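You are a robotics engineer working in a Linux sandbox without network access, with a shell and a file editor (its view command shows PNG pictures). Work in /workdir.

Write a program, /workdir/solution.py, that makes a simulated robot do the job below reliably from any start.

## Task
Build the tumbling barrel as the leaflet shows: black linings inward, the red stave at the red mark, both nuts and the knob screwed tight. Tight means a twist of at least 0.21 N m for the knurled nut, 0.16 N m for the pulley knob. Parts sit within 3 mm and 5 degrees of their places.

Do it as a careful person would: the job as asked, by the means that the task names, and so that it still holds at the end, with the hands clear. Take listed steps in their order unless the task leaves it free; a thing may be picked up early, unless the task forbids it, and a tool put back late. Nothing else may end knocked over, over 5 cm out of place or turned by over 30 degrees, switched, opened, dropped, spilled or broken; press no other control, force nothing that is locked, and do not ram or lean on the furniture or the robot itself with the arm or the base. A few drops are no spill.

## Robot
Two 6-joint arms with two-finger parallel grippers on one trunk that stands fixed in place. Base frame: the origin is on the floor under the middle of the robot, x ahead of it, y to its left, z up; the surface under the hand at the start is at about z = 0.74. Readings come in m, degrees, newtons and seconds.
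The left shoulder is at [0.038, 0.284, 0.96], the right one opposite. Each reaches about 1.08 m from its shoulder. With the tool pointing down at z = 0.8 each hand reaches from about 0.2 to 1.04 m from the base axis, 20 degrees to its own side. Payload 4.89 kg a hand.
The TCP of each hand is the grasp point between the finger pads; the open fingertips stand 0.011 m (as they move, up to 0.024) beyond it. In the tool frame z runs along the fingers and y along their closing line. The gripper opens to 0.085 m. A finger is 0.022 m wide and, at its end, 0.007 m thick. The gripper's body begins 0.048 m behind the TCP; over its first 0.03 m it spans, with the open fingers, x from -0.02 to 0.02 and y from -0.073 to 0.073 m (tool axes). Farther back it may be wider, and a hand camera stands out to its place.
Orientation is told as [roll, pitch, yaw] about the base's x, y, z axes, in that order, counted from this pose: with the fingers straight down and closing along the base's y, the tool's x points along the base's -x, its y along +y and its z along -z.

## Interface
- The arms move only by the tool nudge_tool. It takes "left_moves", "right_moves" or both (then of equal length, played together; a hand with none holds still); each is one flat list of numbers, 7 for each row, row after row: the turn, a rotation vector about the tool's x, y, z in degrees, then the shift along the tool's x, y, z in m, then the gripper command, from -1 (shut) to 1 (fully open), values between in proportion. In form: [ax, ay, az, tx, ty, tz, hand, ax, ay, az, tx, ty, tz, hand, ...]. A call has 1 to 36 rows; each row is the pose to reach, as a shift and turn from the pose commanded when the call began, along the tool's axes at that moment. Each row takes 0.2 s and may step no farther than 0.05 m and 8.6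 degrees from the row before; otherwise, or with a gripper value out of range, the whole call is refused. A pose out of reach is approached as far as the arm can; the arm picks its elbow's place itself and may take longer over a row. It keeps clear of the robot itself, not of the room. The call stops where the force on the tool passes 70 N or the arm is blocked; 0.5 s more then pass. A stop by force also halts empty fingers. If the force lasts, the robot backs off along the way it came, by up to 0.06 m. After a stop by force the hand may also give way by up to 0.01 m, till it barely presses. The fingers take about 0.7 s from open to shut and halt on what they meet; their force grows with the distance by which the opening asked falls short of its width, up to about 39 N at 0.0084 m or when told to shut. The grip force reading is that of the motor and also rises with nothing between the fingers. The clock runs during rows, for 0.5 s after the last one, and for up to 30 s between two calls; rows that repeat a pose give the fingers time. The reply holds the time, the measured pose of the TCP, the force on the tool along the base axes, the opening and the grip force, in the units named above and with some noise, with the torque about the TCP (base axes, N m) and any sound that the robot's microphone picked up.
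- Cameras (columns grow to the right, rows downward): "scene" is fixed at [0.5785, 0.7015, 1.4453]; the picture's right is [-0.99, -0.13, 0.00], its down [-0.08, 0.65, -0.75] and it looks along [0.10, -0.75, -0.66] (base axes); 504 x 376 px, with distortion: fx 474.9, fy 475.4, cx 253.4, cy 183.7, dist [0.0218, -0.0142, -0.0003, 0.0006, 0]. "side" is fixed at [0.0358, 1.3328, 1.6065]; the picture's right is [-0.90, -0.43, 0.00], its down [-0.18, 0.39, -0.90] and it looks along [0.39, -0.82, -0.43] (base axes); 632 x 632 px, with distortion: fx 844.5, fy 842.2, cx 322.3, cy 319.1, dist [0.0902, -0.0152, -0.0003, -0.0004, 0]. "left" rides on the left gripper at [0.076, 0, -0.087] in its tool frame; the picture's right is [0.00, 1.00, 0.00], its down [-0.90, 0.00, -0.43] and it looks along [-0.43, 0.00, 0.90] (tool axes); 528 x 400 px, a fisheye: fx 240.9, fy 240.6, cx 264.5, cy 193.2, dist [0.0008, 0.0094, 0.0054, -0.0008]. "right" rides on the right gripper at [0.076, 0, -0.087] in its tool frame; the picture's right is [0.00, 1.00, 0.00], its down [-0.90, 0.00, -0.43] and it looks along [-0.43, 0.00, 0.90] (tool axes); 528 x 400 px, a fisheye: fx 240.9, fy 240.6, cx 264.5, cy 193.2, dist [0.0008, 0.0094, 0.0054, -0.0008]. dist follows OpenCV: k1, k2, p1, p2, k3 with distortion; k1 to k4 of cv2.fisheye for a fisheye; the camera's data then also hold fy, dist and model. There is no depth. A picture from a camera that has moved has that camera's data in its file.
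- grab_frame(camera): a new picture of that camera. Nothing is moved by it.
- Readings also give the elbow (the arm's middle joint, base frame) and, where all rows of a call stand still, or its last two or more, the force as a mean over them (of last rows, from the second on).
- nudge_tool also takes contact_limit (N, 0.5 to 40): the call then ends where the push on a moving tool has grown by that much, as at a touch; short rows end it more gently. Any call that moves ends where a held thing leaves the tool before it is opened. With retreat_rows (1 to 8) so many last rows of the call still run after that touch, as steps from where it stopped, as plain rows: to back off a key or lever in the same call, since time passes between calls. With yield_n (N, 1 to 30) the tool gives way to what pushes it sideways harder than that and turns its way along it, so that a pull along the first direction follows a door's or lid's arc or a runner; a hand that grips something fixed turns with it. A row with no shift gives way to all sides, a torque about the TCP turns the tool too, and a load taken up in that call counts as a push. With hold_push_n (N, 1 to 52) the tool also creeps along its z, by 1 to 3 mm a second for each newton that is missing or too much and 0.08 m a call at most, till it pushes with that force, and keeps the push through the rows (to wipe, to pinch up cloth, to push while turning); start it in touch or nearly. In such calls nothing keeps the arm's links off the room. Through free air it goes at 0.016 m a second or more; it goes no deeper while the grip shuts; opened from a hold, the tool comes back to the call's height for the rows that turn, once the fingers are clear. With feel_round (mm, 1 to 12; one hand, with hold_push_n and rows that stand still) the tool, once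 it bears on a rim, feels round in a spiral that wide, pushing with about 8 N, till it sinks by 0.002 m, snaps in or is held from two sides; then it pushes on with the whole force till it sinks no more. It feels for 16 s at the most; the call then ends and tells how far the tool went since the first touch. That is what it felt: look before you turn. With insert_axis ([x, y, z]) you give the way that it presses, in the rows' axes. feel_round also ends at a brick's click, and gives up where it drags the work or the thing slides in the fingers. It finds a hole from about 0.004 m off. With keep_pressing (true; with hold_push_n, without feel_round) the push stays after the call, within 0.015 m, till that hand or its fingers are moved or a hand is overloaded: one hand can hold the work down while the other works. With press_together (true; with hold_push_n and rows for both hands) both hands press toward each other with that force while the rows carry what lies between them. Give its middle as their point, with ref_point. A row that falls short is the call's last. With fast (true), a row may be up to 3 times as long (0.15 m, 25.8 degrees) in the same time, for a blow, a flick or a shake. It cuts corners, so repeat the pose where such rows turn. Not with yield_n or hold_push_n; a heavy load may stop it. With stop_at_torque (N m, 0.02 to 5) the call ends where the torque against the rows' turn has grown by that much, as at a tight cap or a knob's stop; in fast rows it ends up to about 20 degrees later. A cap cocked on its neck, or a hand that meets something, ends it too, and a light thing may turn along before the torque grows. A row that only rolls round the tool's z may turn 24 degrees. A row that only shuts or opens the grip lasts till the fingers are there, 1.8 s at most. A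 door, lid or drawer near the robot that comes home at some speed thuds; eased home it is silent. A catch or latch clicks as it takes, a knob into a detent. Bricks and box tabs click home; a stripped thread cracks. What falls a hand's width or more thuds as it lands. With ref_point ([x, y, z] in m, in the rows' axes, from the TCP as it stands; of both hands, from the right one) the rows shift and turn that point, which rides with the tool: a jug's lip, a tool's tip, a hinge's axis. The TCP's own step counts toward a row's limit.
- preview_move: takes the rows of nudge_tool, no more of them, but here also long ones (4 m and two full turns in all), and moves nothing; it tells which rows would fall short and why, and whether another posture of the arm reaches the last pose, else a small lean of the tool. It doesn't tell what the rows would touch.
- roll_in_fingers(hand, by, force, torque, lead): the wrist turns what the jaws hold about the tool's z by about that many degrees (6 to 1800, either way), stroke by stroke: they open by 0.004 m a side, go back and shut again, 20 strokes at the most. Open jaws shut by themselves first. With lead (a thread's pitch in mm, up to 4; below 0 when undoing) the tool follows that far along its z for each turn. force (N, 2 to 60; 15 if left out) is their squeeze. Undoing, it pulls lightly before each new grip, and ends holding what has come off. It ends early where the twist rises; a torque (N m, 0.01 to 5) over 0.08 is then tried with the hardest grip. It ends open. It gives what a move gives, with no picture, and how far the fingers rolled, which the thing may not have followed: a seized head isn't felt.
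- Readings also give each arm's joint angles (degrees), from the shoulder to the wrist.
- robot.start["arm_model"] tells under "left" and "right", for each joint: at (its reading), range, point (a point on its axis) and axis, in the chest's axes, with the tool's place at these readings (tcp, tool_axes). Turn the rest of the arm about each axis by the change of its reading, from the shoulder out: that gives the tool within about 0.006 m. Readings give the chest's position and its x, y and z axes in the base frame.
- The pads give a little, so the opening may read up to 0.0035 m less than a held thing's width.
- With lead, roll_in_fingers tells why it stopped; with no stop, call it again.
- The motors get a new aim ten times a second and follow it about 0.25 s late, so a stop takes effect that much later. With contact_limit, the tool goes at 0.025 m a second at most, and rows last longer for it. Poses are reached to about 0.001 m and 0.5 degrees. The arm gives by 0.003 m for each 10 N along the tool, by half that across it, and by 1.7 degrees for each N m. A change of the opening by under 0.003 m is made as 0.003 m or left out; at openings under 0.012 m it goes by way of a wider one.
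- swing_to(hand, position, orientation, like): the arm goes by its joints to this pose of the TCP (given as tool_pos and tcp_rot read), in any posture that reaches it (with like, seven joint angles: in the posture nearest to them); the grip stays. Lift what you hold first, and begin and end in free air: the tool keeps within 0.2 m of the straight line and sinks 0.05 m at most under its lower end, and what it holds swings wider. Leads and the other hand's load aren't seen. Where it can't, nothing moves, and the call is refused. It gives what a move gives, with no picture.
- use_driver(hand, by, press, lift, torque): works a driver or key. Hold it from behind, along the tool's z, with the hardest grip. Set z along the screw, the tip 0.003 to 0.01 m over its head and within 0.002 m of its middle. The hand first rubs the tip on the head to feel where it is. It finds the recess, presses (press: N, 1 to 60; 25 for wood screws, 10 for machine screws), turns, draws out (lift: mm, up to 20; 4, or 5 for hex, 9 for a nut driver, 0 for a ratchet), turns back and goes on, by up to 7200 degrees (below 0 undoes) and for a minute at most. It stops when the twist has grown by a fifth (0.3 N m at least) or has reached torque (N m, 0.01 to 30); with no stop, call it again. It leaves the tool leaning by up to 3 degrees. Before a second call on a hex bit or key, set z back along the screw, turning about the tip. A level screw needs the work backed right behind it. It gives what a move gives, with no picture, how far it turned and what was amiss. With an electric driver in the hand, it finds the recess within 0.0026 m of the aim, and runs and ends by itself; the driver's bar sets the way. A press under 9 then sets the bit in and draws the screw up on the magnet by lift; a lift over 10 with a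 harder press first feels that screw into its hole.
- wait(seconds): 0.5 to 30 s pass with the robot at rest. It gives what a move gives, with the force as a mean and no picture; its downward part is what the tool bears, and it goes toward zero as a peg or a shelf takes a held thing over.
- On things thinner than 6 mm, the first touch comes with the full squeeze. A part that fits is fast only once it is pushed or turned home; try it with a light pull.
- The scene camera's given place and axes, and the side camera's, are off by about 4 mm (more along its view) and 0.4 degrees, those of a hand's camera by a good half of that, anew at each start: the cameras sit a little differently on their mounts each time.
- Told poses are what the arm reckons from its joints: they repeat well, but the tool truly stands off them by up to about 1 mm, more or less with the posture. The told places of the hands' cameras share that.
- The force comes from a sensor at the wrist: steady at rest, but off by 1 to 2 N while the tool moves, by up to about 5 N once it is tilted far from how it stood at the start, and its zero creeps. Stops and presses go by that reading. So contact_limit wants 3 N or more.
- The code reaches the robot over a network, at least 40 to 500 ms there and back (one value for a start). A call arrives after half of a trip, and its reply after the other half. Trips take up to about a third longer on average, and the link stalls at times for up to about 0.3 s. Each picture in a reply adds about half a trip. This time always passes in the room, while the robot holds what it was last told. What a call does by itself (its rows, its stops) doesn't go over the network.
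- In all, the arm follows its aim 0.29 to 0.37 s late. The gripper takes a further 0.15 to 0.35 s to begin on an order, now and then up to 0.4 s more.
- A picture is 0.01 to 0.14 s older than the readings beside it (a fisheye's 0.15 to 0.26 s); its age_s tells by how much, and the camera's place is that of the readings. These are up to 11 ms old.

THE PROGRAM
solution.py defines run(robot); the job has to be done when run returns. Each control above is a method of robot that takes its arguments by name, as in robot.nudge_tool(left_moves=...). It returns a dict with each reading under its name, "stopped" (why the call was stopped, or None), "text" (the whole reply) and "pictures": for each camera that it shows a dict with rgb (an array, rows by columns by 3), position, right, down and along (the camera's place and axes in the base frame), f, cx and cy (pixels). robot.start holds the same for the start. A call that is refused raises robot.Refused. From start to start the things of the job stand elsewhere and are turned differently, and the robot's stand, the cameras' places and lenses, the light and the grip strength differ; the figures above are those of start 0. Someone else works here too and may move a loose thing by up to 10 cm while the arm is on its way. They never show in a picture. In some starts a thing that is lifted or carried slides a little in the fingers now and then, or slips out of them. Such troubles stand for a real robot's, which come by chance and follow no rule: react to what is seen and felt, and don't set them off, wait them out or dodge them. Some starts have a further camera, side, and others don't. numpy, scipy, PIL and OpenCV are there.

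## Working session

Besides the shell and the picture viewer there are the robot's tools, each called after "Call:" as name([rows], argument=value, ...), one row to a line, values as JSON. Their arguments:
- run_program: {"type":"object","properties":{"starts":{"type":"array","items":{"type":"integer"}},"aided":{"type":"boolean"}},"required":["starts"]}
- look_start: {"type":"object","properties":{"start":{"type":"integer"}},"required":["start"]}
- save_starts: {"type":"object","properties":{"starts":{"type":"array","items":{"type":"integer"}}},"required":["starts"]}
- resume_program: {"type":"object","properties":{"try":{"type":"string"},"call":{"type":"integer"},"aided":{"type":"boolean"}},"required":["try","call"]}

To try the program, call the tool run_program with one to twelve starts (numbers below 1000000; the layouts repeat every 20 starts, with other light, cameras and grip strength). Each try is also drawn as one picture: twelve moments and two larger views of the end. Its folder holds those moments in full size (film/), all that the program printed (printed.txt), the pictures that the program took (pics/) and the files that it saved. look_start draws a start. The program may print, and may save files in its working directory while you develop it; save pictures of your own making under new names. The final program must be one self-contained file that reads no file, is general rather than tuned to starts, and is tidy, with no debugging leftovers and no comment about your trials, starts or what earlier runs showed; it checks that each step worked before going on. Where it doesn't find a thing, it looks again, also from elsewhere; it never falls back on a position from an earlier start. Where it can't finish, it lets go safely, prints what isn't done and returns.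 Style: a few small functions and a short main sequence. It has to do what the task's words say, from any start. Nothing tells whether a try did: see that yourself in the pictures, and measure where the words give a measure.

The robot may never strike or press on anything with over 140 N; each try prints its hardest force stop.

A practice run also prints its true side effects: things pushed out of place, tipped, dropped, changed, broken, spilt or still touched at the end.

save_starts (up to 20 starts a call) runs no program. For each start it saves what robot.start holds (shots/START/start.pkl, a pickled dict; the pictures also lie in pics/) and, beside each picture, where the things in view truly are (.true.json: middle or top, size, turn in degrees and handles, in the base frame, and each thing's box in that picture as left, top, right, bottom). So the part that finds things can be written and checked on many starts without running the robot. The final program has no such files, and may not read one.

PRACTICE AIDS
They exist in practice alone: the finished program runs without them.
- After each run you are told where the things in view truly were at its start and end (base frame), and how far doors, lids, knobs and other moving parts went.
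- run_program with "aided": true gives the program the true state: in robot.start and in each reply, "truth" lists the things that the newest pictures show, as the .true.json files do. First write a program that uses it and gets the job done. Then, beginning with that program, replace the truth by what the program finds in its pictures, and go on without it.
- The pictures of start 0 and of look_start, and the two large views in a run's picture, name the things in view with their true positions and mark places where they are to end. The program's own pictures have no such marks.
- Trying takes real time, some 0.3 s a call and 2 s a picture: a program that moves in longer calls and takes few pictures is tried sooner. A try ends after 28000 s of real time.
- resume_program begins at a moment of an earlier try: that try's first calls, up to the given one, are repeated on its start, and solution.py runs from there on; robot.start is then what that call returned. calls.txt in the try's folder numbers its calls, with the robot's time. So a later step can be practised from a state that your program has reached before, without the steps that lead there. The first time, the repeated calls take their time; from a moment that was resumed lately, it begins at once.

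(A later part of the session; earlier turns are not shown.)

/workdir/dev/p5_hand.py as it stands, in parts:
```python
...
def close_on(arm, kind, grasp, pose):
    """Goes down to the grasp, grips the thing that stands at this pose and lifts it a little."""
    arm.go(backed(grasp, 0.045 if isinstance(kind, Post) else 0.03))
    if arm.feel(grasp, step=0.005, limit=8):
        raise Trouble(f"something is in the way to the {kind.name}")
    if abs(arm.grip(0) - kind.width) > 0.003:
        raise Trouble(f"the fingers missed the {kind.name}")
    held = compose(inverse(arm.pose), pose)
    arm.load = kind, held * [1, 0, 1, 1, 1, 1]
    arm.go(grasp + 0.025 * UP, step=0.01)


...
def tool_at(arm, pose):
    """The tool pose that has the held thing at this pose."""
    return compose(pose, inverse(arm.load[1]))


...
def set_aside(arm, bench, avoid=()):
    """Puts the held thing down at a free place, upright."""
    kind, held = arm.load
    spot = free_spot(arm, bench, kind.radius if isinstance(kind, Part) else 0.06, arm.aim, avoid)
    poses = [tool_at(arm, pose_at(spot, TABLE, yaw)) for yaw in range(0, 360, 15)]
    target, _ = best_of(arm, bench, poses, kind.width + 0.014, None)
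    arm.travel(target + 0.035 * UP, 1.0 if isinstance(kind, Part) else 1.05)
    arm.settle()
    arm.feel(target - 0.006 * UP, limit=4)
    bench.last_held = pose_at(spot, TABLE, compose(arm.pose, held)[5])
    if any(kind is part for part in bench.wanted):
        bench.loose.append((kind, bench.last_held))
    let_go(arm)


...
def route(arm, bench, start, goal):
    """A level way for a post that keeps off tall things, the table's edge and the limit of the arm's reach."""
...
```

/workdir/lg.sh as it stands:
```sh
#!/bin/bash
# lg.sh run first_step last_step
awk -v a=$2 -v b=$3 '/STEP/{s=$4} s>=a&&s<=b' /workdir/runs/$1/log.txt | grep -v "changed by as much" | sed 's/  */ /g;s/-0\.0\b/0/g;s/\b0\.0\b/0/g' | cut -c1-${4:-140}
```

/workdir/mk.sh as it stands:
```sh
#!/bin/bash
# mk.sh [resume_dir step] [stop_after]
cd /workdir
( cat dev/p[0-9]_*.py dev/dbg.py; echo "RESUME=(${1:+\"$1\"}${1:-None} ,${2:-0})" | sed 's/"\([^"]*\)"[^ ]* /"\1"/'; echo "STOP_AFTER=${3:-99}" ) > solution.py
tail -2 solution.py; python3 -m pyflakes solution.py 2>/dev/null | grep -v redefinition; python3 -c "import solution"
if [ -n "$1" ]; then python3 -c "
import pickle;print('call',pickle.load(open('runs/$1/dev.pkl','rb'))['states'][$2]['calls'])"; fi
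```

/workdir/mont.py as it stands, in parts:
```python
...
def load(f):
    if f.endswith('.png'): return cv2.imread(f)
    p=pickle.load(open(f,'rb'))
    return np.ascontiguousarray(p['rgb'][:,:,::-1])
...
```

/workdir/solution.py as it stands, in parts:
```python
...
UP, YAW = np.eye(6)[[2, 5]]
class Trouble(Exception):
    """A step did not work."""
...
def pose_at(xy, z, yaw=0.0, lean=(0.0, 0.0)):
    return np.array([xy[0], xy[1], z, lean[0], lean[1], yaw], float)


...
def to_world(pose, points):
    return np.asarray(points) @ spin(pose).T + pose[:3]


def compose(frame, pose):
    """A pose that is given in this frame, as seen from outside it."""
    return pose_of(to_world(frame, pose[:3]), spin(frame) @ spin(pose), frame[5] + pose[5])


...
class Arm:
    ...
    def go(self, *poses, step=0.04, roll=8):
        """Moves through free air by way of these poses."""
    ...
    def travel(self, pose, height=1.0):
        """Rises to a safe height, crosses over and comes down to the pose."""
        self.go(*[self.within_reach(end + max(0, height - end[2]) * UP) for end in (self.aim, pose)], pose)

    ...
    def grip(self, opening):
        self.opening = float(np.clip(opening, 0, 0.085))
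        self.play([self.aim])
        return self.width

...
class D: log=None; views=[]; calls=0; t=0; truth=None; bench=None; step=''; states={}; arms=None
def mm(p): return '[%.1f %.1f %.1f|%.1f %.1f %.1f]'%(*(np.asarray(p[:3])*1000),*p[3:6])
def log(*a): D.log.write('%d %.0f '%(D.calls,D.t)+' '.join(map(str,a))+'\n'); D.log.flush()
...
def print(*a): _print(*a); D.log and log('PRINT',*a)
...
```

```bash
cd /workdir; python3 - <<'E'
def sub(p,a,b):
    s=open(p).read(); assert s.count(a)==1,(p,a,s.count(a)); open(p,'w').write(s.replace(a,b))
P='dev/p5_hand.py'
sub(P,"held * [1, 0, 1, 1, 1, 1]","held * [1, 0, 1, 0, 1, 1]")
sub(P,"arm.travel(target + 0.035 * UP, 1.0 if isinstance(kind, Part) else 1.05)","arm.travel(target + 0.035 * UP, 1.03)")
E
cat > dev/e13.py <<'E'
_cp=carry_post
rng=np.random.default_rng()
def carry_post(arm,bench,goal):
    if D.index not in DROPS or bench.attempt: return _cp(arm,bench,goal)
    kind=arm.load[0]; start=compose(arm.aim,arm.load[1])
    P=route(arm,bench,start,goal); n=rng.integers(3,len(P))
    way=np.linspace(pose_at(start,goal[2]+.006,start[5]),goal+.006*UP,len(P)); way[:,:2]=P
    arm.go(*[tool_at(arm,p) for p in way[:n]])
    if rng.random()<PFALL: arm.go(compose(arm.aim,pose_at((0,0),0,0,(rng.choice([-9,9]),rng.uniform(-5,5)))))
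    load,arm.load=arm.load,None; arm.grip(0.04); arm.load=load
    log('DROP',kind.name,mm(arm.pose)); raise Trouble('test drop')
_fp=find_post
def find_post(views,bench,kind,near):
    p=_fp(views,bench,kind,near); c=near[:3] if p is None else to_world(p,[0,0,kind.height/2])
    T=[t for t in D.truth or [] if kind.name in t['name'] and 'holder' not in t['name']]
    if T:
        t=min(T,key=lambda t:np.linalg.norm(t['centre']-c)); print(' ',D.index,'found' if p is not None else 'NOT FOUND',kind.name,np.round(t['centre'],3),'err',((c-t['centre'])*1000).round(1),'tilt',t['tilt'])
    return p
E
./mk.sh "" "" 8; (cat dev/e13.py; echo "DROPS=(3,5,6,8); PFALL=.8") >> solution.py
```

```text
RESUME=(None ,0)
STOP_AFTER=8
```

Call:
run_program(starts=[11,14], aided=true)

```text
start 11: the program ran to its end; ended at 1683 s after 884 calls; force stops 0; side effects: none; picture: runs/029_start11/film.png
truly, at the start (base frame, m): barrel foot middle [0.616, 0.016, 0.824], turned -88.0 degrees; barrel stave middle [0.533, 0.294, 0.806], turned 82.0 degrees; barrel stave middle [0.583, 0.287, 0.806], turned 82.0 degrees; barrel stave middle [0.632, 0.28, 0.806], turned 82.0 degrees; barrel stave middle [0.682, 0.273, 0.806], turned 82.0 degrees; red hatch stave middle [0.522, 0.214, 0.806], turned 82.0 degrees; barrel stave middle [0.572, 0.207, 0.806], turned 82.0 degrees; barrel stave middle [0.621, 0.2, 0.806], turned 82.0 degrees; barrel stave middle [0.671, 0.193, 0.806], turned 82.0 degrees; lifter bar middle [0.577, 0.353, 0.8], turned -98.0 degrees; lifter bar middle [0.656, 0.342, 0.8], turned -98.0 degrees; barrel top plate middle [0.677, -0.25, 0.776], turned 77.0 degrees; nylon spacer middle [0.47, 0.092, 0.744], turned 33.0 degrees; nylon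 spacer middle [0.481, -0.18, 0.744], turned -82.0 degrees; belt pulley middle [0.501, -0.433, 0.748], turned -118.0 degrees; knurled nut middle [0.464, -0.251, 0.746], turned -58.0 degrees
truly, at the end (base frame, m): barrel foot middle [0.616, 0.016, 0.824], turned -88.0 degrees; barrel stave middle [0.533, 0.294, 0.806], turned 82.0 degrees; barrel stave middle [0.583, 0.287, 0.806], turned 82.0 degrees; barrel stave middle [0.632, 0.28, 0.806], turned 82.0 degrees; barrel stave middle [0.682, 0.273, 0.806], turned 82.0 degrees; red hatch stave middle [0.559, -0.011, 0.812], turned -66.0 degrees; barrel stave middle [0.571, 0.142, 0.757], turned 86.0 degrees; barrel stave middle [0.594, -0.043, 0.812], turned 159.0 degrees; barrel stave middle [0.643, -0.041, 0.812], turned -155.0 degrees; lifter bar middle [0.615, 0.046, 0.806], turned 2.0 degrees; lifter bar middle [0.617, -0.014, 0.806], turned 92.0 degrees; barrel top plate middle [0.677, -0.25, 0.776], turned 77.0 degrees; nylon spacer middle [0.47, 0.092, 0.744], turned 33.0 degrees; nylon spacer middle [0.481, -0.18, 0.744], turned -82.0 degrees; belt pulley middle [0.501, -0.433, 0.748], turned -118.0 degrees; knurled nut middle [0.464, -0.251, 0.746], turned -58.0 degrees
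] err [-0.7 -0.3  0. ] tilt 180
Trouble with a stave: test drop.
  6 found stave [ 0.548 -0.121  0.745] err [-1.9  1.5  4.8] tilt 90
Trouble with a stave: the fingers missed the stave.
Trouble with a stave: stopped in row 4 (left hand): the held thing left the tool; the commanded pose is now the measured one.
  6 found stave [ 0.533 -0.135  0.745] err [-1.2  1.   1.2] tilt 90
  6 found stave [0.824 0.255 0.8  ] err [-0.5 -0.2  0. ] tilt 0
Trouble with a stave: test drop.
  8 NOT FOUND stave [0.554 0.174 0.767] err [64.2 16.3 18.3] tilt 90
  8 NOT FOUND stave [0.554 0.174 0.767] err [64.2 16.3 18.3] tilt 90
  8 NOT FOUND stave [0.554 0.174 0.767] err [ 14.2 -70.3  18.3] tilt 90
  8 NOT FOUND stave [0.682 0.273 0.806] err [ 36.2 -82.7 -20.7] tilt 0
  8 found stave [0.554 0.174 0.767] err [ 0.5 -0.5 -0.7] tilt 90
Trouble with a stave: the stave has slipped out of the fingers.
  8 found stave [0.568 0.14  0.757] err [7.2 0.4 0.6] tilt 93
Trouble with a stave: something is in the way to the stave.
  8 NOT FOUND stave [0.568 0.14  0.757] err [7.2 0.4 0.6] tilt 93
  8 NOT FOUND stave [0.568 0.14  0.757] err [7.2 0.4 0.6] tilt 93
  8 NOT FOUND stave [ 0.559 -0.011  0.812] err [-33.8  64.8 -54.4] tilt 180
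  8 NOT FOUND stave [0.568 0.14  0.757] err [107.2   0.4   0.6] tilt 93
  8 found stave [0.568 0.14  0.757] err [7.1 0.7 0.3] tilt 93
Trouble with a stave: the stave has slipped out of the fingers.
  8 NOT FOUND stave [0.571 0.142 0.757] err [64.5  0.5 25.9] tilt 91
  8 NOT FOUND stave [0.571 0.142 0.757] err [64.5  0.5 25.9] tilt 91
  8 found stave [0.571 0.142 0.757] err [ 71.8 -64.3  11.4] tilt 91
Trouble with a stave: the fingers missed the stave.
Trouble with a stave: stopped in row 3 (left hand): the held thing left the tool; the commanded pose is now the measured one.
  8 NOT FOUND stave [0.571 0.142 0.757] err [ 71.8 -64.3  11.4] tilt 91
  8 NOT FOUND stave [0.571 0.142 0.757] err [ 71.8 -64.3  11.4] tilt 91
  8 NOT FOUND stave [ 0.559 -0.011  0.812] err [ 33.8   2.1 -43.6] tilt 180
  8 found stave [0.571 0.142 0.757] err [ 73.6 -60.1  -2.9] tilt 91
Trouble with a stave: something is in the way to the stave.
Not done: a stave, a stave, a stave, a stave, a stave, clearing the left hand, the top plate, the spacer, the spacer, the nut, the nut, tightening the nut, tightening the nut, tightening the nut, tightening the nut, tightening the nut, the pulley, the knob, tightening the knob, tightening the knob, clearing the right hand.
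calls 884 t 1682.5 views 194

start 14: the program ran to its end; ended at 1148 s after 590 calls; force stops 0; side effects: none; picture: runs/029_start14/film.png
truly, at the start (base frame, m): barrel foot middle [0.796, -0.078, 0.824], turned -93.0 degrees; barrel stave middle [0.752, 0.233, 0.806], turned 91.0 degrees; barrel stave middle [0.802, 0.234, 0.806], turned 91.0 degrees; barrel stave middle [0.852, 0.236, 0.806], turned 91.0 degrees; barrel stave middle [0.902, 0.237, 0.806], turned 91.0 degrees; red hatch stave middle [0.755, 0.153, 0.806], turned 91.0 degrees; barrel stave middle [0.805, 0.154, 0.806], turned 91.0 degrees; barrel stave middle [0.854, 0.156, 0.806], turned 91.0 degrees; barrel stave middle [0.904, 0.157, 0.806], turned 91.0 degrees; lifter bar middle [0.786, 0.299, 0.8], turned -89.0 degrees; lifter bar middle [0.866, 0.301, 0.8], turned -89.0 degrees; barrel top plate middle [0.835, -0.317, 0.776], turned -7.0 degrees; nylon spacer middle [0.687, -0.224, 0.744], turned 72.0 degrees; nylon spacer middle [0.598, -0.068, 0.744], turned -76.0 degrees; belt pulley middle [0.616, -0.536, 0.748], turned 4.0 degrees; knurled nut middle [0.643, -0.31, 0.746], turned 146.0 degrees
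truly, at the end (base frame, m): barrel foot middle [0.707, -0.025, 0.824], turned -93.0 degrees; barrel stave middle [0.764, -0.051, 0.812], turned -115.0 degrees; barrel stave middle [0.802, 0.234, 0.806], turned 91.0 degrees; barrel stave middle [0.852, 0.236, 0.806], turned 91.0 degrees; barrel stave middle [0.902, 0.237, 0.806], turned 91.0 degrees; red hatch stave middle [0.647, -0.044, 0.812], turned -71.0 degrees; barrel stave middle [0.68, -0.082, 0.812], turned 155.0 degrees; barrel stave middle [0.728, -0.084, 0.812], turned -160.0 degrees; barrel stave middle [0.904, 0.157, 0.806], turned 91.0 degrees; lifter bar middle [0.709, 0.005, 0.806], turned -93.0 degrees; lifter bar middle [0.706, -0.055, 0.806], turned -93.0 degrees; barrel top plate middle [0.835, -0.317, 0.776], turned -7.0 degrees; nylon spacer middle [0.687, -0.224, 0.744], turned 72.0 degrees; nylon spacer middle [0.578, -0.158, 0.744], turned -77.0 degrees; belt pulley middle [0.616, -0.536, 0.748], turned 4.0 degrees; knurled nut middle [0.643, -0.31, 0.746], turned 146.0 degrees
Trouble with a lifter bar: test drop.
  3 found lifter bar [0.687 0.371 0.746] err [ 0.4 -0.3  0.2] tilt 90
  3 found lifter bar [0.627 0.337 0.746] err [ 0.3 -0.4  0.6] tilt 90
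  3 found lifter bar [0.628 0.342 0.794] err [ 0.3 -0.3  0. ] tilt 180
Trouble with a stave: test drop.
  5 found stave [0.677 0.162 0.745] err [-0.8 -0.4  0.3] tilt 90
  5 found stave [0.628 0.174 0.8  ] err [ 0.3 -0.4  0. ] tilt 180
Trouble with a stave: test drop.
  6 found stave [ 0.665 -0.113  0.775] err [-0.4 -0.6  0.8] tilt 90
  6 found stave [0.683 0.131 0.757] err [-0.1 -0.1  0.1] tilt 95
  6 found stave [0.629 0.17  0.8  ] err [-0.4 -0.2  0. ] tilt 0
Trouble with a stave: test drop.
  8 found stave [0.742 0.202 0.822] err [ 0.2  0.2 -0.2] tilt 0
dev stop
calls 590 t 1148.0 views 109
```

```bash
cd /workdir; ./lg.sh 029_start11 6 8 150 | grep -v -E "look [0-9]+ (views_round|measure_)|fit measure|fit <listcomp>|fit find_post" | head -90
```

```text
250 473 STEP 6 a stave
250 473 top_grasp -> [620.6 200.5 855.0|0 0 -97.8]
253 477 look 50 draw_post [621.0 200.9 927.7|-0.2 0.2 -98.0] 
253 477 fit draw_post m0.45 d [0.2 0 0|0 0 0] 
255 481 feel close_on [0.9 0.4 0.2|-0.2 0.2 -0.2] F [-0.1 -0.2 0.9] w 0.0256
256 482 grip 0.01 F [-0.2 -0.1 1. ] 38.4
260 492 DROP stave [484.4 -20.2 893.1|-9.6 3.0 -43.3]
260 492 PRINT Trouble with a stave: test drop.
282 524 recover -> None
299 552 find_post -> [497.2 -85.0 745.6|49.5 70.3 -36.9]
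299 552 PRINT 6 found stave [ 0.548 -0.121 0.745] err [-1.9 1.5 4.8] tilt 90
302 565 feel close_on [-0.2 0.3 0.3|-0.1 0 0.2] F [ 0.3 -1.1 0.4] w 0.0712
303 567 grip 0 F [1.6 0.4 9.2] 28.7
303 567 TROUBLE in pick_fallen the fingers missed the stave
303 567 PRINT Trouble with a stave: the fingers missed the stave.
305 570 STOP stopped in row 4 (left hand): the held thing left the tool; the commanded pose is now the measured one
305 570 TROUBLE in recover stopped in row 4 (left hand): the held thing left the tool; the commanded pose is now the measured one
305 570 PRINT Trouble with a stave: stopped in row 4 (left hand): the held thing left the tool; the commanded pose is now the measured one.
324 599 recover -> None
343 629 find_post -> [487.9 -93.1 745.1|60.7 65.1 -43.3]
343 629 PRINT 6 found stave [ 0.533 -0.135 0.745] err [-1.2 1. 1.2] tilt 90
346 643 feel close_on [0.5 0 0.4|0 0.1 0] F [-0.2 -0.1 0.5] w 0.0712
347 645 grip 0.0553 F [-0.2 0.2 0.2] 38.3
348 648 pick_fallen -> None
348 648 free_spot -> [0.8235 0.2553 0.74 ]
351 660 feel set_aside [0.5 -0.5 5.0|0.2 0.1 0.1] F [1.3 1.3 1.3] w 0.0553
353 663 set_aside -> None
374 696 find_post -> [823.5 254.8 740.0|0 0 75.1]
374 696 PRINT 6 found stave [0.824 0.255 0.8 ] err [-0.5 -0.2 0. ] tilt 0
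374 696 top_grasp -> [823.5 254.8 849.0|0 0 -14.9]
377 711 feel close_on [1.2 0.1 -0.6|-0.2 -0.1 -0.2] F [-0.3 -0.3 0.8] w 0.026
378 713 grip 0.01 F [-0.2 -0.1 0.6] 38.8
380 716 feel carry_post [0.6 -0.1 -0.9|-0.2 0.1 -0.2] F [-0.3 -1. -0.3] w 0.01
384 719 look 74 carry_post [823.6 254.7 886.1|-0.2 -0.1 -15.1] held truth off [0.5 0.3 0.2] tilt 0
385 728 feel carry_post [-0.5 0.3 0.7|-0.1 -0.1 -0.2] F [ 0.2 0.2 -0.2] w 0.01
387 729 look 75 carry_post [726.2 94.7 887.0|-0.2 -0.3 -17.1] held truth off [0.8 0.3 0.3] tilt 0
388 740 feel carry_post [-0.5 0 1.0|-0.4 -0.1 -0.1] F [-0.1 0.7 -0.3] w 0.01
392 743 look 76 carry_post [654.6 -115.5 886.1|0 -0.2 -19.6] held truth off [0.4 0.2 0.2] tilt 0
393 748 feel carry_post [-0.6 0.4 -0.5|0.1 -0.1 -0.1] F [0.3 0.1 0.1] w 0.01
395 749 look 77 carry_post [574.5 -110.3 885.7|0 -0.3 -20.6] held truth off [ 0.5 0. -0.4] tilt 0
396 751 feel carry_post [-1.4 0.7 -0.4|0.5 -0.2 -0.2] F [ 0. -0.8 0. ] w 0.01
400 754 look 78 carry_post [570.8 -80.1 885.5|-0.1 -0.4 -21.1] held truth off [ 1.2 0.2 -0.2] tilt 0
400 754 fit barrel_has_moved m0.84 d [-0.8 0.1 0|0 0 0.2] 
401 758 feel set_post [0.8 0.3 -0.1|-0.1 -0.2 -0.2] F [-0.7 -0.2 0.3] w 0.01
405 765 feel press_home [-0.1 0.1 4.0|0 -0.1 -0.2] F [ 0.3 -0.7 2.1] w 0.01
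407 767 STEP 7 a stave
407 767 top_grasp -> [670.0 194.0 855.0|0 0 -97.8]
412 774 look 79 draw_post [669.9 194.7 928.2|-0.2 -0.3 -97.8] 
412 774 fit draw_post m0.51 d [0.4 -0.3 0|0 0 0.1] 
414 778 feel close_on [-0.3 0.7 0.4|-0.2 -0.2 0] F [ 0.7 -0.3 0.7] w 0.0256
415 780 grip 0.01 F [ 0.3 -0.4 0.9] 39.4
417 782 feel carry_post [-0.1 0.2 -0.2|0 -0.2 0] F [-0.1 0.2 -0.2] w 0.01
419 783 look 80 carry_post [669.9 194.5 887.1|-0.2 -0.2 -97.8] held truth off [-0.1 -0. 0.3] tilt 0
420 787 feel carry_post [0 0.4 0.2|0 -0.2 0] F [ 0.3 -0.2 0.2] w 0.01
422 788 look 81 carry_post [681.6 133.9 887.7|-0.3 -0.3 -70.7] held truth off [ 0.5 0.9 -0.3] tilt 0
423 798 feel carry_post [0.5 0.2 1.1|-0.2 -0.3 0.2] F [ 1. -0.9 -0.4] w 0.01
427 801 look 82 carry_post [666.6 -77.1 887.2|-0.1 -0.4 24.5] held truth off [ 0.6 -0.2 0.2] tilt 0
427 801 fit barrel_has_moved m0.67 d [-0.5 0.1 0|0 0 -0.1] 
428 804 feel set_post [0.2 0.2 0|-0.2 -0.3 0.2] F [ 0.2 -0.4 -0.7] w 0.01
430 810 feel press_home [0.4 0.1 4.2|-0.2 -0.2 0.2] F [ 0.7 -0.1 1. ] w 0.01
432 812 STEP 8 a stave
432 812 top_grasp -> [570.9 207.6 855.0|0 0 -97.8]
435 818 look 83 draw_post [570.7 207.9 927.5|0.1 0 -97.8] 
435 818 fit draw_post m0.54 d [0.1 0 0|0 0 0.1] 
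437 822 feel close_on [0.4 0.4 -0.1|0.2 0 0] F [ 0.2 -0.4 0.8] w 0.0256
438 823 grip 0.01 F [ 0.1 -0.2 1.2] 39.0
442 829 DROP stave [602.6 182.8 892.8|4.3 -8.3 -77.1]
442 829 PRINT Trouble with a stave: test drop.
458 854 recover -> None
477 883 find_post -> None
477 883 PRINT 8 NOT FOUND stave [0.554 0.174 0.767] err [64.2 16.3 18.3] tilt 90
497 921 find_post -> None
497 921 PRINT 8 NOT FOUND stave [0.554 0.174 0.767] err [64.2 16.3 18.3] tilt 90
521 965 find_post -> None
521 965 PRINT 8 NOT FOUND stave [0.554 0.174 0.767] err [ 14.2 -70.3 18.3] tilt 90
543 1004 find_post -> None
543 1004 PRINT 8 NOT FOUND stave [0.682 0.273 0.806] err [ 36.2 -82.7 -20.7] tilt 0
563 1040 find_post -> [496.1 159.7 767.0|-20.9 88.2 -162.4]
563 1040 PRINT 8 found stave [0.554 0.174 0.767] err [ 0.5 -0.5 -0.7] tilt 90
567 1060 feel close_on [-0.5 0.3 0.2|0.2 0 0.1] F [0.6 1.5 1.1] w 0.0712
568 1062 grip 0.0508 F [0.4 2. 5.3] 38.1
569 1063 STOP stopped in row 3 (left hand): the held thing left the tool; the commanded pose is now the measured one
569 1063 TROUBLE in pick_fallen the stave has slipped out of the fingers
569 1063 PRINT Trouble with a stave: the stave has slipped out of the fingers.
584 1088 recover -> None
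599 1112 find_post -> [635.1 141.8 760.4|2.2 -92.7 -20.6]
599 1112 PRINT 8 found stave [0.568 0.14 0.757] err [7.2 0.4 0.6] tilt 93
603 1133 feel close_on [-2.9 -0.6 2.3|0 0.1 -0.2] F [ 0.2 2.4 -0.8] w 0.0712
603 1133 TROUBLE in pick_fallen something is in the way to the stave
603 1133 PRINT Trouble with a stave: something is in the way to the stave.
```

```bash
cd /workdir && ls && cat mk.sh && wc -l dev/p*.py && cat dev/p1_core.py dev/p2_see.py
```

```text
cal0.pkl
dev
dev_019
dev_022
dev_old
f1.py
f10.py
f11.py
f12.py
f13.py
f14.py
f15.py
f16.py
f17.py
f18.py
f19.py
f2.py
f20.py
f21.py
f22.py
f23.py
f3.py
f30.py
f31.py
f32.py
f33.py
f34.py
f35.py
f36.py
f4.py
f5.py
f6.py
f7.py
f8.py
f9.py
fitdev.py
geo.py
lay.py
lg.sh
mk.sh
mont.py
moves.py
off.py
pics
runs
shots
solution.py
start0
truth.py
turns.sh
v
#!/bin/bash
# mk.sh [resume_dir step] [stop_after]
cd /workdir
( cat dev/p[0-9]_*.py dev/dbg.py; echo "RESUME=(${1:+\"$1\"}${1:-None} ,${2:-0})" | sed 's/"\([^"]*\)"[^ ]* /"\1"/'; echo "STOP_AFTER=${3:-99}" ) > solution.py
tail -2 solution.py; python3 -m pyflakes solution.py 2>/dev/null | grep -v redefinition; python3 -c "import solution"
if [ -n "$1" ]; then python3 -c "
import pickle;print('call',pickle.load(open('runs/$1/dev.pkl','rb'))['states'][$2]['calls'])"; fi
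  204 dev/p1_core.py
  209 dev/p2_see.py
   96 dev/p3_models.py
  357 dev/p4_find.py
  303 dev/p5_hand.py
  201 dev/p6_steps.py
 1370 total
"""Builds the tumbling barrel: lifter bars, staves, top plate, spacers, nuts, pulley and knob.

Lengths are in metres and angles in degrees. A pose is [x, y, z, lean_x, lean_y, yaw]: the
thing stands upright (a tool points down), is turned by yaw and is then leant about x and y.
"""
import copy
from collections import namedtuple

import cv2
import numpy as np
from scipy import ndimage
from scipy.optimize import least_squares
from scipy.spatial.transform import Rotation

TABLE = 0.74
TOOL_DOWN = np.diag([-1.0, 1.0, -1.0])
CAMERA_PLACE = np.array([0.076, 0.0, -0.087])
CAMERA_AXES = np.array([[0, -0.9032, -0.4293], [1, 0, 0], [0, -0.4293, 0.9032]])
UP, YAW = np.eye(6)[[2, 5]]


class Trouble(Exception):
    """A step did not work."""


# ---------------------------------------------------------------- geometry

def turn(vector):
    return Rotation.from_rotvec(vector, degrees=True).as_matrix()


def wrap(angle, period=360):
    return (angle + period / 2) % period - period / 2


def heading(angle):
    return np.array([np.cos(np.radians(angle)), np.sin(np.radians(angle))])


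def bearing(vector):
    return np.degrees(np.arctan2(vector[1], vector[0]))


def apart(a, b):
    """The distance between two places as seen from above."""
    return np.linalg.norm(np.asarray(a)[..., :2] - np.asarray(b)[..., :2], axis=-1)


def pose_at(xy, z, yaw=0.0, lean=(0.0, 0.0)):
    return np.array([xy[0], xy[1], z, lean[0], lean[1], yaw], float)


def spin(pose):
    """The rotation of a thing that stands at this pose."""
    return turn([pose[3], pose[4], 0]) @ turn([0, 0, pose[5]])


def tool_axes(pose):
    return spin(pose) @ TOOL_DOWN


def pose_of(position, rotation, near_yaw=0.0):
    """The pose with this place and spin."""
    lean = np.cross([0, 0, 1], rotation[:, 2])
    lean *= np.degrees(np.arctan2(np.linalg.norm(lean), rotation[2, 2])) / (np.linalg.norm(lean) + 1e-12)
    yaw = bearing((turn(lean).T @ rotation)[:, 0])
    return np.array([*position, lean[0], lean[1], near_yaw + wrap(yaw - near_yaw)])


def to_world(pose, points):
    return np.asarray(points) @ spin(pose).T + pose[:3]


def compose(frame, pose):
    """A pose that is given in this frame, as seen from outside it."""
    return pose_of(to_world(frame, pose[:3]), spin(frame) @ spin(pose), frame[5] + pose[5])


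def inverse(pose):
    return pose_of(-pose[:3] @ spin(pose), spin(pose).T, -pose[5])


def backed(pose, distance):
    """A tool pose drawn back along the fingers."""
    return compose(pose, distance * UP)


# ---------------------------------------------------------------- arms

class Arm:
    """One arm with its gripper and camera."""

    def __init__(self, robot, side):
        self.robot, self.side = robot, side
        self.base = np.add(robot.start["arm_model"][side]["point"][0], robot.start["chest position"])
        self.inward = 1 if side == "right" else -1
        self.opening, self.load, self.wall = 0.085, None, -np.inf
        self.camera_error, self.tint = np.zeros(6), None
        self.note(robot.start)

    def note(self, reply, aim=None):
        """Takes in the readings. The aim is the pose last commanded; where unknown, the measured one."""
        rotation = Rotation.from_euler("xyz", reply[self.side + "_tcp_rot"], degrees=True).as_matrix()
        joints = reply[self.side + "_joint angles"]
        self.pose = pose_of(reply[self.side + "_tool_pos"], rotation, self.inward * (joints[0] - joints[6]))
        self.force = np.array(reply[self.side + "_ft_force"])
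        self.twist = reply[self.side + "_torque"][2]
        self.width = reply[self.side + "_grip_width"]
        self.aim = self.pose if aim is None or reply["stopped"] else aim
        if self.load is not None and "left the tool" in (reply["stopped"] or ""):
            raise Trouble(f"the {self.load[0].name} has slipped out of the fingers")
        return reply["stopped"]

    def swing(self, place):
        """The bearing of the arm's plane with the wrist at this place; also the middle of the hand's roll."""
        return bearing(place[:3] - self.base) - self.inward * np.degrees(np.arcsin(min(1, 0.134 / apart(place, self.base))))

    def easiest(self, pose, period=360):
        """Of the poses that differ by whole periods of yaw, the one that twists the wrist least."""
        return pose + YAW * (self.swing(pose) + wrap(pose[5] - self.swing(pose), period) - pose[5])

    def wrist(self, pose):
        """The three wrist joints at a pose; None if it is out of reach or they would touch the wall."""
        along = tool_axes(pose)[:, 2]
        hand = pose[:3] - 0.242 * along
        swing = self.swing(hand)
        left = np.append(heading(swing + 90), 0)
        link = np.cross(along, left)
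        middle = hand - 0.1 * link / np.linalg.norm(link)
        joints = np.array([middle - 0.127 * self.inward * left, middle, hand])
        reach = np.linalg.norm(np.cross(joints[0] - self.base, left))
        if 0.2 < reach < 0.811 and abs(pose[5] - swing) < 168 and joints[:, 1].min() > self.wall + 0.07:
            return joints
        return None

    def within_reach(self, pose):
        """The pose, drawn toward the middle of the arm's range as far as is needed to reach it."""
        middle = self.base[:2] + (0.3, 0.15 * self.inward)
        for _ in range(80):
            if self.wrist(pose) is not None:
                break
            pose = pose + pose_at(0.004 * heading(bearing(middle - pose[:2])), 0)
        return pose

    def play(self, poses, **options):
        """One call with a row for each pose. Returns why it was stopped, if it was."""
        if any(self.wrist(pose) is None for pose in poses[-1:] if pose is not self.aim):
            raise Trouble(f"the {self.side} arm cannot reach {np.round(poses[-1], 3)}")
        axes, grip = tool_axes(self.aim), 2 * self.opening / 0.085 - 1
        rows = [[*Rotation.from_matrix(axes.T @ tool_axes(p)).as_rotvec(degrees=True),
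                 *(axes.T @ (p[:3] - self.aim[:3])), grip] for p in poses]
        reply = self.robot.nudge_tool(**{self.side + "_moves": np.ravel(rows).tolist()}, **options)
        return self.note(reply, None if "hold_push_n" in options else poses[-1])

    def rows_to(self, *poses, step=0.04, roll=7):
        rows, last = [], self.aim
        for pose in poses:
            change = pose - last
            count = int(np.ceil(max(np.linalg.norm(change[:3]) / step, np.linalg.norm(change[3:]) / roll, 1e-6)))
            rows += [last + change * (i + 1) / count for i in range(count)]
            last = pose
        return rows

    def go(self, *poses, step=0.04, roll=7):
        """Moves through free air by way of these poses."""
        if any(self.wrist(pose) is None for pose in poses):
            raise Trouble(f"the {self.side} arm cannot reach {np.round(poses[-1], 3)}")
        rows = self.rows_to(*poses, step=step, roll=roll)
        for part in np.array_split(rows, int(np.ceil(len(rows) / 34))):
            stopped = self.play(part)
            if stopped:
                raise Trouble(stopped)

    def travel(self, pose, height=1.0):
        """Rises to a safe height, crosses over and comes down to the pose."""
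        self.go(*[self.within_reach(end + max(0, height - end[2]) * UP) for end in (self.aim, pose)], pose)

    def feel(self, *poses, step=0.002, limit=6):
        """Moves gently by way of these poses. Returns why it was stopped, if it touched something."""
        rows = self.rows_to(*poses, step=step)
        for part in np.array_split(rows, int(np.ceil(len(rows) / 34))):
            stopped = self.play(part, contact_limit=limit)
            if stopped:
                return stopped
        return None

    def grip(self, opening):
        self.opening = float(np.clip(opening, 0, 0.085))
        self.play([self.aim])
        return self.width

    def rest(self):
        self.note(self.robot.wait(seconds=0.5), self.aim)

    def settle(self):
        """Comes to rest in free air and makes up for any gap between the aim and the true pose."""
        wanted = self.aim
        self.rest()
        miss = self.pose - wanted
        miss *= np.abs(miss) > [0.0007] * 3 + [0.35] * 3
        if miss.any() and self.wrist(wanted) is not None:
            self.aim = wanted + miss
            self.go(wanted)
            self.rest()


# ---------------------------------------------------------------- pictures

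def fingertip(width):
    """How far the fingertips stand beyond the TCP at this opening."""
    return np.interp(width, [0, 0.028, 0.04, 0.055, 0.07, 0.085], [0.0238, 0.0233, 0.0222, 0.0198, 0.016, 0.0106])


class View:
    """A picture from a hand's camera. Colours are scaled so that the table is about (1, 1, 1)."""

    def __init__(self, arm, picture):
        self.arm, self.lens, self.pose = arm, picture, arm.pose
        self.clear = self.free_of_fingers(arm.width)
        self.rgb = picture["rgb"].astype(np.float32) + 1
        if arm.tint is None:
            arm.tint = self.table_colour()
        self.rgb /= arm.tint
        bare = self.clear & (np.ptp(self.rgb, axis=2) < 0.07 * self.rgb[..., 1]) & (self.rgb[..., 1] > 0.45)
        if bare.sum() > 3000:
            self.rgb /= np.median(self.rgb[bare])

    def camera(self, error=None):
        error = self.arm.camera_error if error is None else error
        axes = tool_axes(self.pose)
        return self.pose[:3] + axes @ (CAMERA_PLACE + error[:3]), axes @ turn(error[3:]) @ CAMERA_AXES

    def project(self, points, error=None):
        place, axes = self.camera(error)
        x, y, z = np.moveaxis((points - place) @ axes, -1, 0)
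        radius = np.hypot(x, y) + 1e-12
        angle = np.arctan2(radius, z)
        scale = angle * np.polyval([*self.lens["dist"][::-1], 1], np.minimum(angle, 1.5) ** 2) / radius
        return np.stack([self.lens["cx"] + self.lens["f"] * x * scale,
                         self.lens["cy"] + self.lens["fy"] * y * scale], -1)

    def free_of_fingers(self, width):
        """The pixels that show neither the gripper nor the lens's black corners."""
        mask = np.zeros(self.lens["rgb"].shape[:2], np.uint8)
        cv2.circle(mask, (round(self.lens["cx"]), round(self.lens["cy"])), 255, 1, -1)
        half, tip = width / 2, fingertip(width)
        pad = [(0.012, y, z) for y in (half - 0.001, half + 0.015) for z in (tip + 0.001, tip - 0.04)]
        link = [(0.02, half - 0.002, tip - 0.038), (0.02, half + 0.032, tip - 0.034),
                (0.02, 0.003, -0.07), (0.02, 0.08, -0.07)]
        body = [(0.022, y, z) for y in (0, 0.06) for z in (-0.046, -0.085)]
        for corners in (pad, link, body):
            for side in (1, -1):
                points = np.vstack([np.multiply(corners, [x, side, 1]) for x in (1, -1)])
                pixels = self.project(points @ tool_axes(self.pose).T + self.pose[:3])
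                cv2.fillConvexPoly(mask, cv2.convexHull(pixels.round().astype(np.int32)), 0)
        mask[[0, 1, -2, -1]] = 0
        mask[:, [0, 1, -2, -1]] = 0
        return mask > 0

    def without(self, solids):
        """This view, less what these convex solids cover."""
        mask = self.clear.astype(np.uint8)
        for corners in solids:
            between = (corners[:, None] + corners[None]).reshape(-1, 3) / 2
            cv2.fillConvexPoly(mask, cv2.convexHull(self.project(between).round().astype(np.int32)), 0)
        view = copy.copy(self)
        view.clear = mask > 0
        return view

    def from_hand(self):
        """This view, for poses that are counted from the hand's."""
        view = copy.copy(self)
        view.pose = np.zeros(6)
        return view

    def sample(self, pixels):
        """Colours at these pixels, and which of them are in clear view."""
        u, v = pixels.reshape(-1, pixels.shape[-2], 2).astype(np.float32).transpose(2, 0, 1)
        colours = cv2.remap(self.rgb, u, v, cv2.INTER_LINEAR).reshape(*pixels.shape[:-1], 3)
        seen = cv2.remap(self.clear.astype(np.uint8), u, v, cv2.INTER_NEAREST).reshape(pixels.shape[:-1])
        return colours + 1e-3, seen > 0

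    def from_above(self, low, high, z, cell):
        """The level plane at height z as a map: places, colours and what is in clear view."""
        x, y = np.meshgrid(*[np.arange(a, b, cell) for a, b in zip(low, high)], indexing="ij")
        points = np.stack([x, y, np.full_like(x, z)], -1)
        return (points[..., :2], *self.sample(self.project(points)))

    def table_colour(self):
        y = np.clip(self.pose[1], -0.3, 0.2)
        _, colours, seen = self.from_above((0.6, y - 0.28), (0.95, y + 0.28), TABLE, 0.004)
        colours = colours[seen & (colours.min(-1) > 50)]
        hue = np.log(colours[:, ::2] / colours[:, 1:2])
        count, red, blue = np.histogram2d(*hue.T, bins=np.arange(-0.8, 0.8, 0.02))
        i, j = np.unravel_index(ndimage.gaussian_filter(count, 1).argmax(), count.shape)
        return np.median(colours[np.abs(hue - [red[i] + 0.01, blue[j] + 0.01]).max(1) < 0.04], axis=0)


def look(arm):
    arm.settle()
    return View(arm, arm.robot.grab_frame(camera=arm.side)["pictures"][arm.side])


# ---------------------------------------------------------------- fitting outlines

# An edge sample is a row: point, direction, the colour that its left side (seen from above) has
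# more of, and the side from which it shows: its right (1), its left (-1) or any (0), as a vector.
BRIGHT, WARM, RED, BLUE, ANY = np.array([[0.5, 0.4, 0.1], [1, 0, -1], [1, -1, 0], [-0.7, 0, 0.7], [0, 0, 0]])


def edge(start, end, colour, count, shows=0, margin=0.15):
    start, end = np.array(start, float), np.array(end, float)
    way = (end - start) / np.linalg.norm(end - start)
    return np.array([[*(start + (end - start) * s), *way, *colour, *(shows * np.cross(way, UP[:3]))]
                     for s in np.linspace(margin, 1 - margin, count)])


def polygon(corners, z, colour, count, shows=0, margin=0.15):
    corners = [(x, y, z) for x, y in corners]
    return np.vstack([edge(a, b, colour, count, shows, margin) for a, b in zip(corners, np.roll(corners, -1, 0))])


def rectangle(middle, half, angle=0.0):
    corners = np.multiply([(1, 1), (-1, 1), (-1, -1), (1, -1)], half)
    return corners @ np.array([heading(angle), heading(angle + 90)]) + middle


def circle(radius, z, colour, count, shows=0, middle=(0, 0)):
    return np.array([[*(middle + radius * heading(a)), z, *heading(a + 90), 0, *colour, *(shows * heading(a)), 0]
                     for a in np.arange(count) * 360 / count])


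def shifted(model, pose):
    """A model's edges as they lie when it stands at this pose."""
    return np.hstack([to_world(pose, model[:, :3]), model[:, 3:6] @ spin(pose).T, model[:, 6:9], model[:, 9:] @ spin(pose).T])


def find_edges(view, model, pose, reach, error):
    """For each sample in view: its row, the pixel of the best edge across it, the way across and the contrast."""
    points, ways = to_world(pose, model[:, :3]), model[:, 3:6] @ spin(pose).T
    facing = np.sum(model[:, 9:] @ spin(pose).T * (view.camera(error)[0] - points), 1)
    pixels = view.project(points, error)
    along = view.project(points + 1e-4 * ways, error) - pixels
    along /= np.linalg.norm(along, axis=1, keepdims=True)
    across = along[:, ::-1] * [-1, 1]
    steps = np.arange(-reach - 2, reach + 2.01, 0.25)
    grid = pixels[:, None] + steps[:, None] * across[:, None]
    colours, seen = view.sample(np.stack([grid + k * along[:, None] for k in (-1, 0, 1)]))
    slope = -4 * ndimage.gaussian_filter1d(colours.mean(0), 2.4, axis=1, order=1)[:, 7:-7]
    score = np.where(model[:, 6:9].any(1)[:, None], np.einsum("nsc,nc->ns", slope, model[:, 6:9]),
                     np.linalg.norm(slope, axis=2) / 1.7)
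    best = score[:, 1:-1].argmax(1) + 1
    before, peak, after = (score[np.arange(len(best)), best + k] for k in (-1, 0, 1))
    offset = steps[7 + best] + 0.125 * np.clip((before - after) / (before - 2 * peak + after - 1e-9), -2, 2)
    rows = np.flatnonzero((seen[1, :, 8:-8].all(1) | (model is FINGERS)) & (facing >= 0))
    return rows, (pixels + offset[:, None] * across)[rows], across[rows], peak[rows]


FINGERS = np.vstack([edge((x, side * y, z), (to_x, side * to_y, to_z), -side * BRIGHT, count, margin=0.25)
                     for side in (1, -1) for x, y, z, to_x, to_y, to_z, count in (
                         (-0.0096, 0.04225, -0.009, 0.0096, 0.04225, -0.009, 5),
                         (0.0096, 0.04225, -0.009, 0.0096, 0.04225, 0.011, 5),
                         (-0.0096, 0.05055, -0.009, -0.0096, 0.04225, -0.009, 3),
                         (-0.0096, 0.05055, 0.003, -0.0096, 0.05055, -0.009, 3))])


def fit(views, model, pose, free=(0, 1, 5), reaches=(5, 3, 1.5), calibrate=False):
    """Lays a model's edges on those in the views, changing the free entries of its pose.

    Returns the pose and the share of the edges in view that then match. With calibrate, the
    camera's mounting error is solved as well, with the open fingers as a second mark.
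    """
    state = np.concatenate([pose, views[0].arm.camera_error])
    free = list(free) + list(range(6, 12)) * calibrate
    scale = np.repeat([0.001, 0.06 / model[:, :3].std(0).max(), 0.001, 0.3], 3)[free]
    start = state[free]
    sights = [(view, model, state[:6]) for view in views] + [(view, FINGERS, view.pose) for view in views] * calibrate

    def misses(change):
        state[free] = start + change * scale
        gaps = [np.sum((view.project(to_world(at, edges[rows, :3]), state[6:]) - pixels) * across, 1) * (contrast > 0.012)
                for (view, edges, at), (rows, pixels, across, contrast) in zip(sights, found)]
        return np.concatenate(gaps + [0.02 * change])

    change = np.zeros(len(free))
    for reach in reaches:
        found = [find_edges(*sight, reach, state[6:]) for sight in sights]
        change = least_squares(misses, change, loss="cauchy", f_scale=max(0.3, reach / 6), max_nfev=30).x
        left = misses(change)[:-len(free)]
    match = np.sum((np.abs(left) < 0.7) & (left != 0)) / max(len(left), min(0.3 * len(model), 40) * len(views))
    if calibrate and match > 0.6:
        views[0].arm.camera_error = state[6:].copy()
    return state[:6].copy(), match


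def contrast_at(view, model, pose, shifts, step):
    """For each shift of the pose, how well the colours on both sides of the model's edges agree with it."""
    points, inward = to_world(pose, model[:, :3]), np.cross([0, 0, 1], model[:, 3:6]) @ spin(pose).T
    (left, seen), (right, _) = [view.sample(view.project(points + side * step * inward + shifts[:, None]))
                                for side in (1, -1)]
    return np.sum(np.clip(np.sum((left - right) * model[:, 6:9], -1), -0.15, 0.15) * seen, 1)


def search(views, model, pose, yaws, span, step=0.004, free=(0, 1)):
    """Tries the model all round this pose, fits it at the likeliest places and returns the best fit."""
    offsets = np.arange(-span, span + step / 2, step)
    shifts = np.stack(np.meshgrid(offsets, offsets, [0.0]), -1).reshape(-1, 3)
    turned = [pose + yaw * YAW for yaw in yaws]
    scores = np.array([sum(contrast_at(view, model[::2], at, shifts, 0.8 * step) for view in views) for at in turned])
    peaks = ndimage.maximum_filter(scores.reshape(len(yaws), len(offsets), -1), 5).reshape(scores.shape) == scores
    likeliest = np.argwhere(peaks)[np.argsort(-scores[peaks])[:4]]
    free += (5,) * (len(yaws) > 1)
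    return max((fit(views, model, turned[i] + [*shifts[j], 0, 0, 0], free) for i, j in likeliest), key=lambda f: f[1])
```

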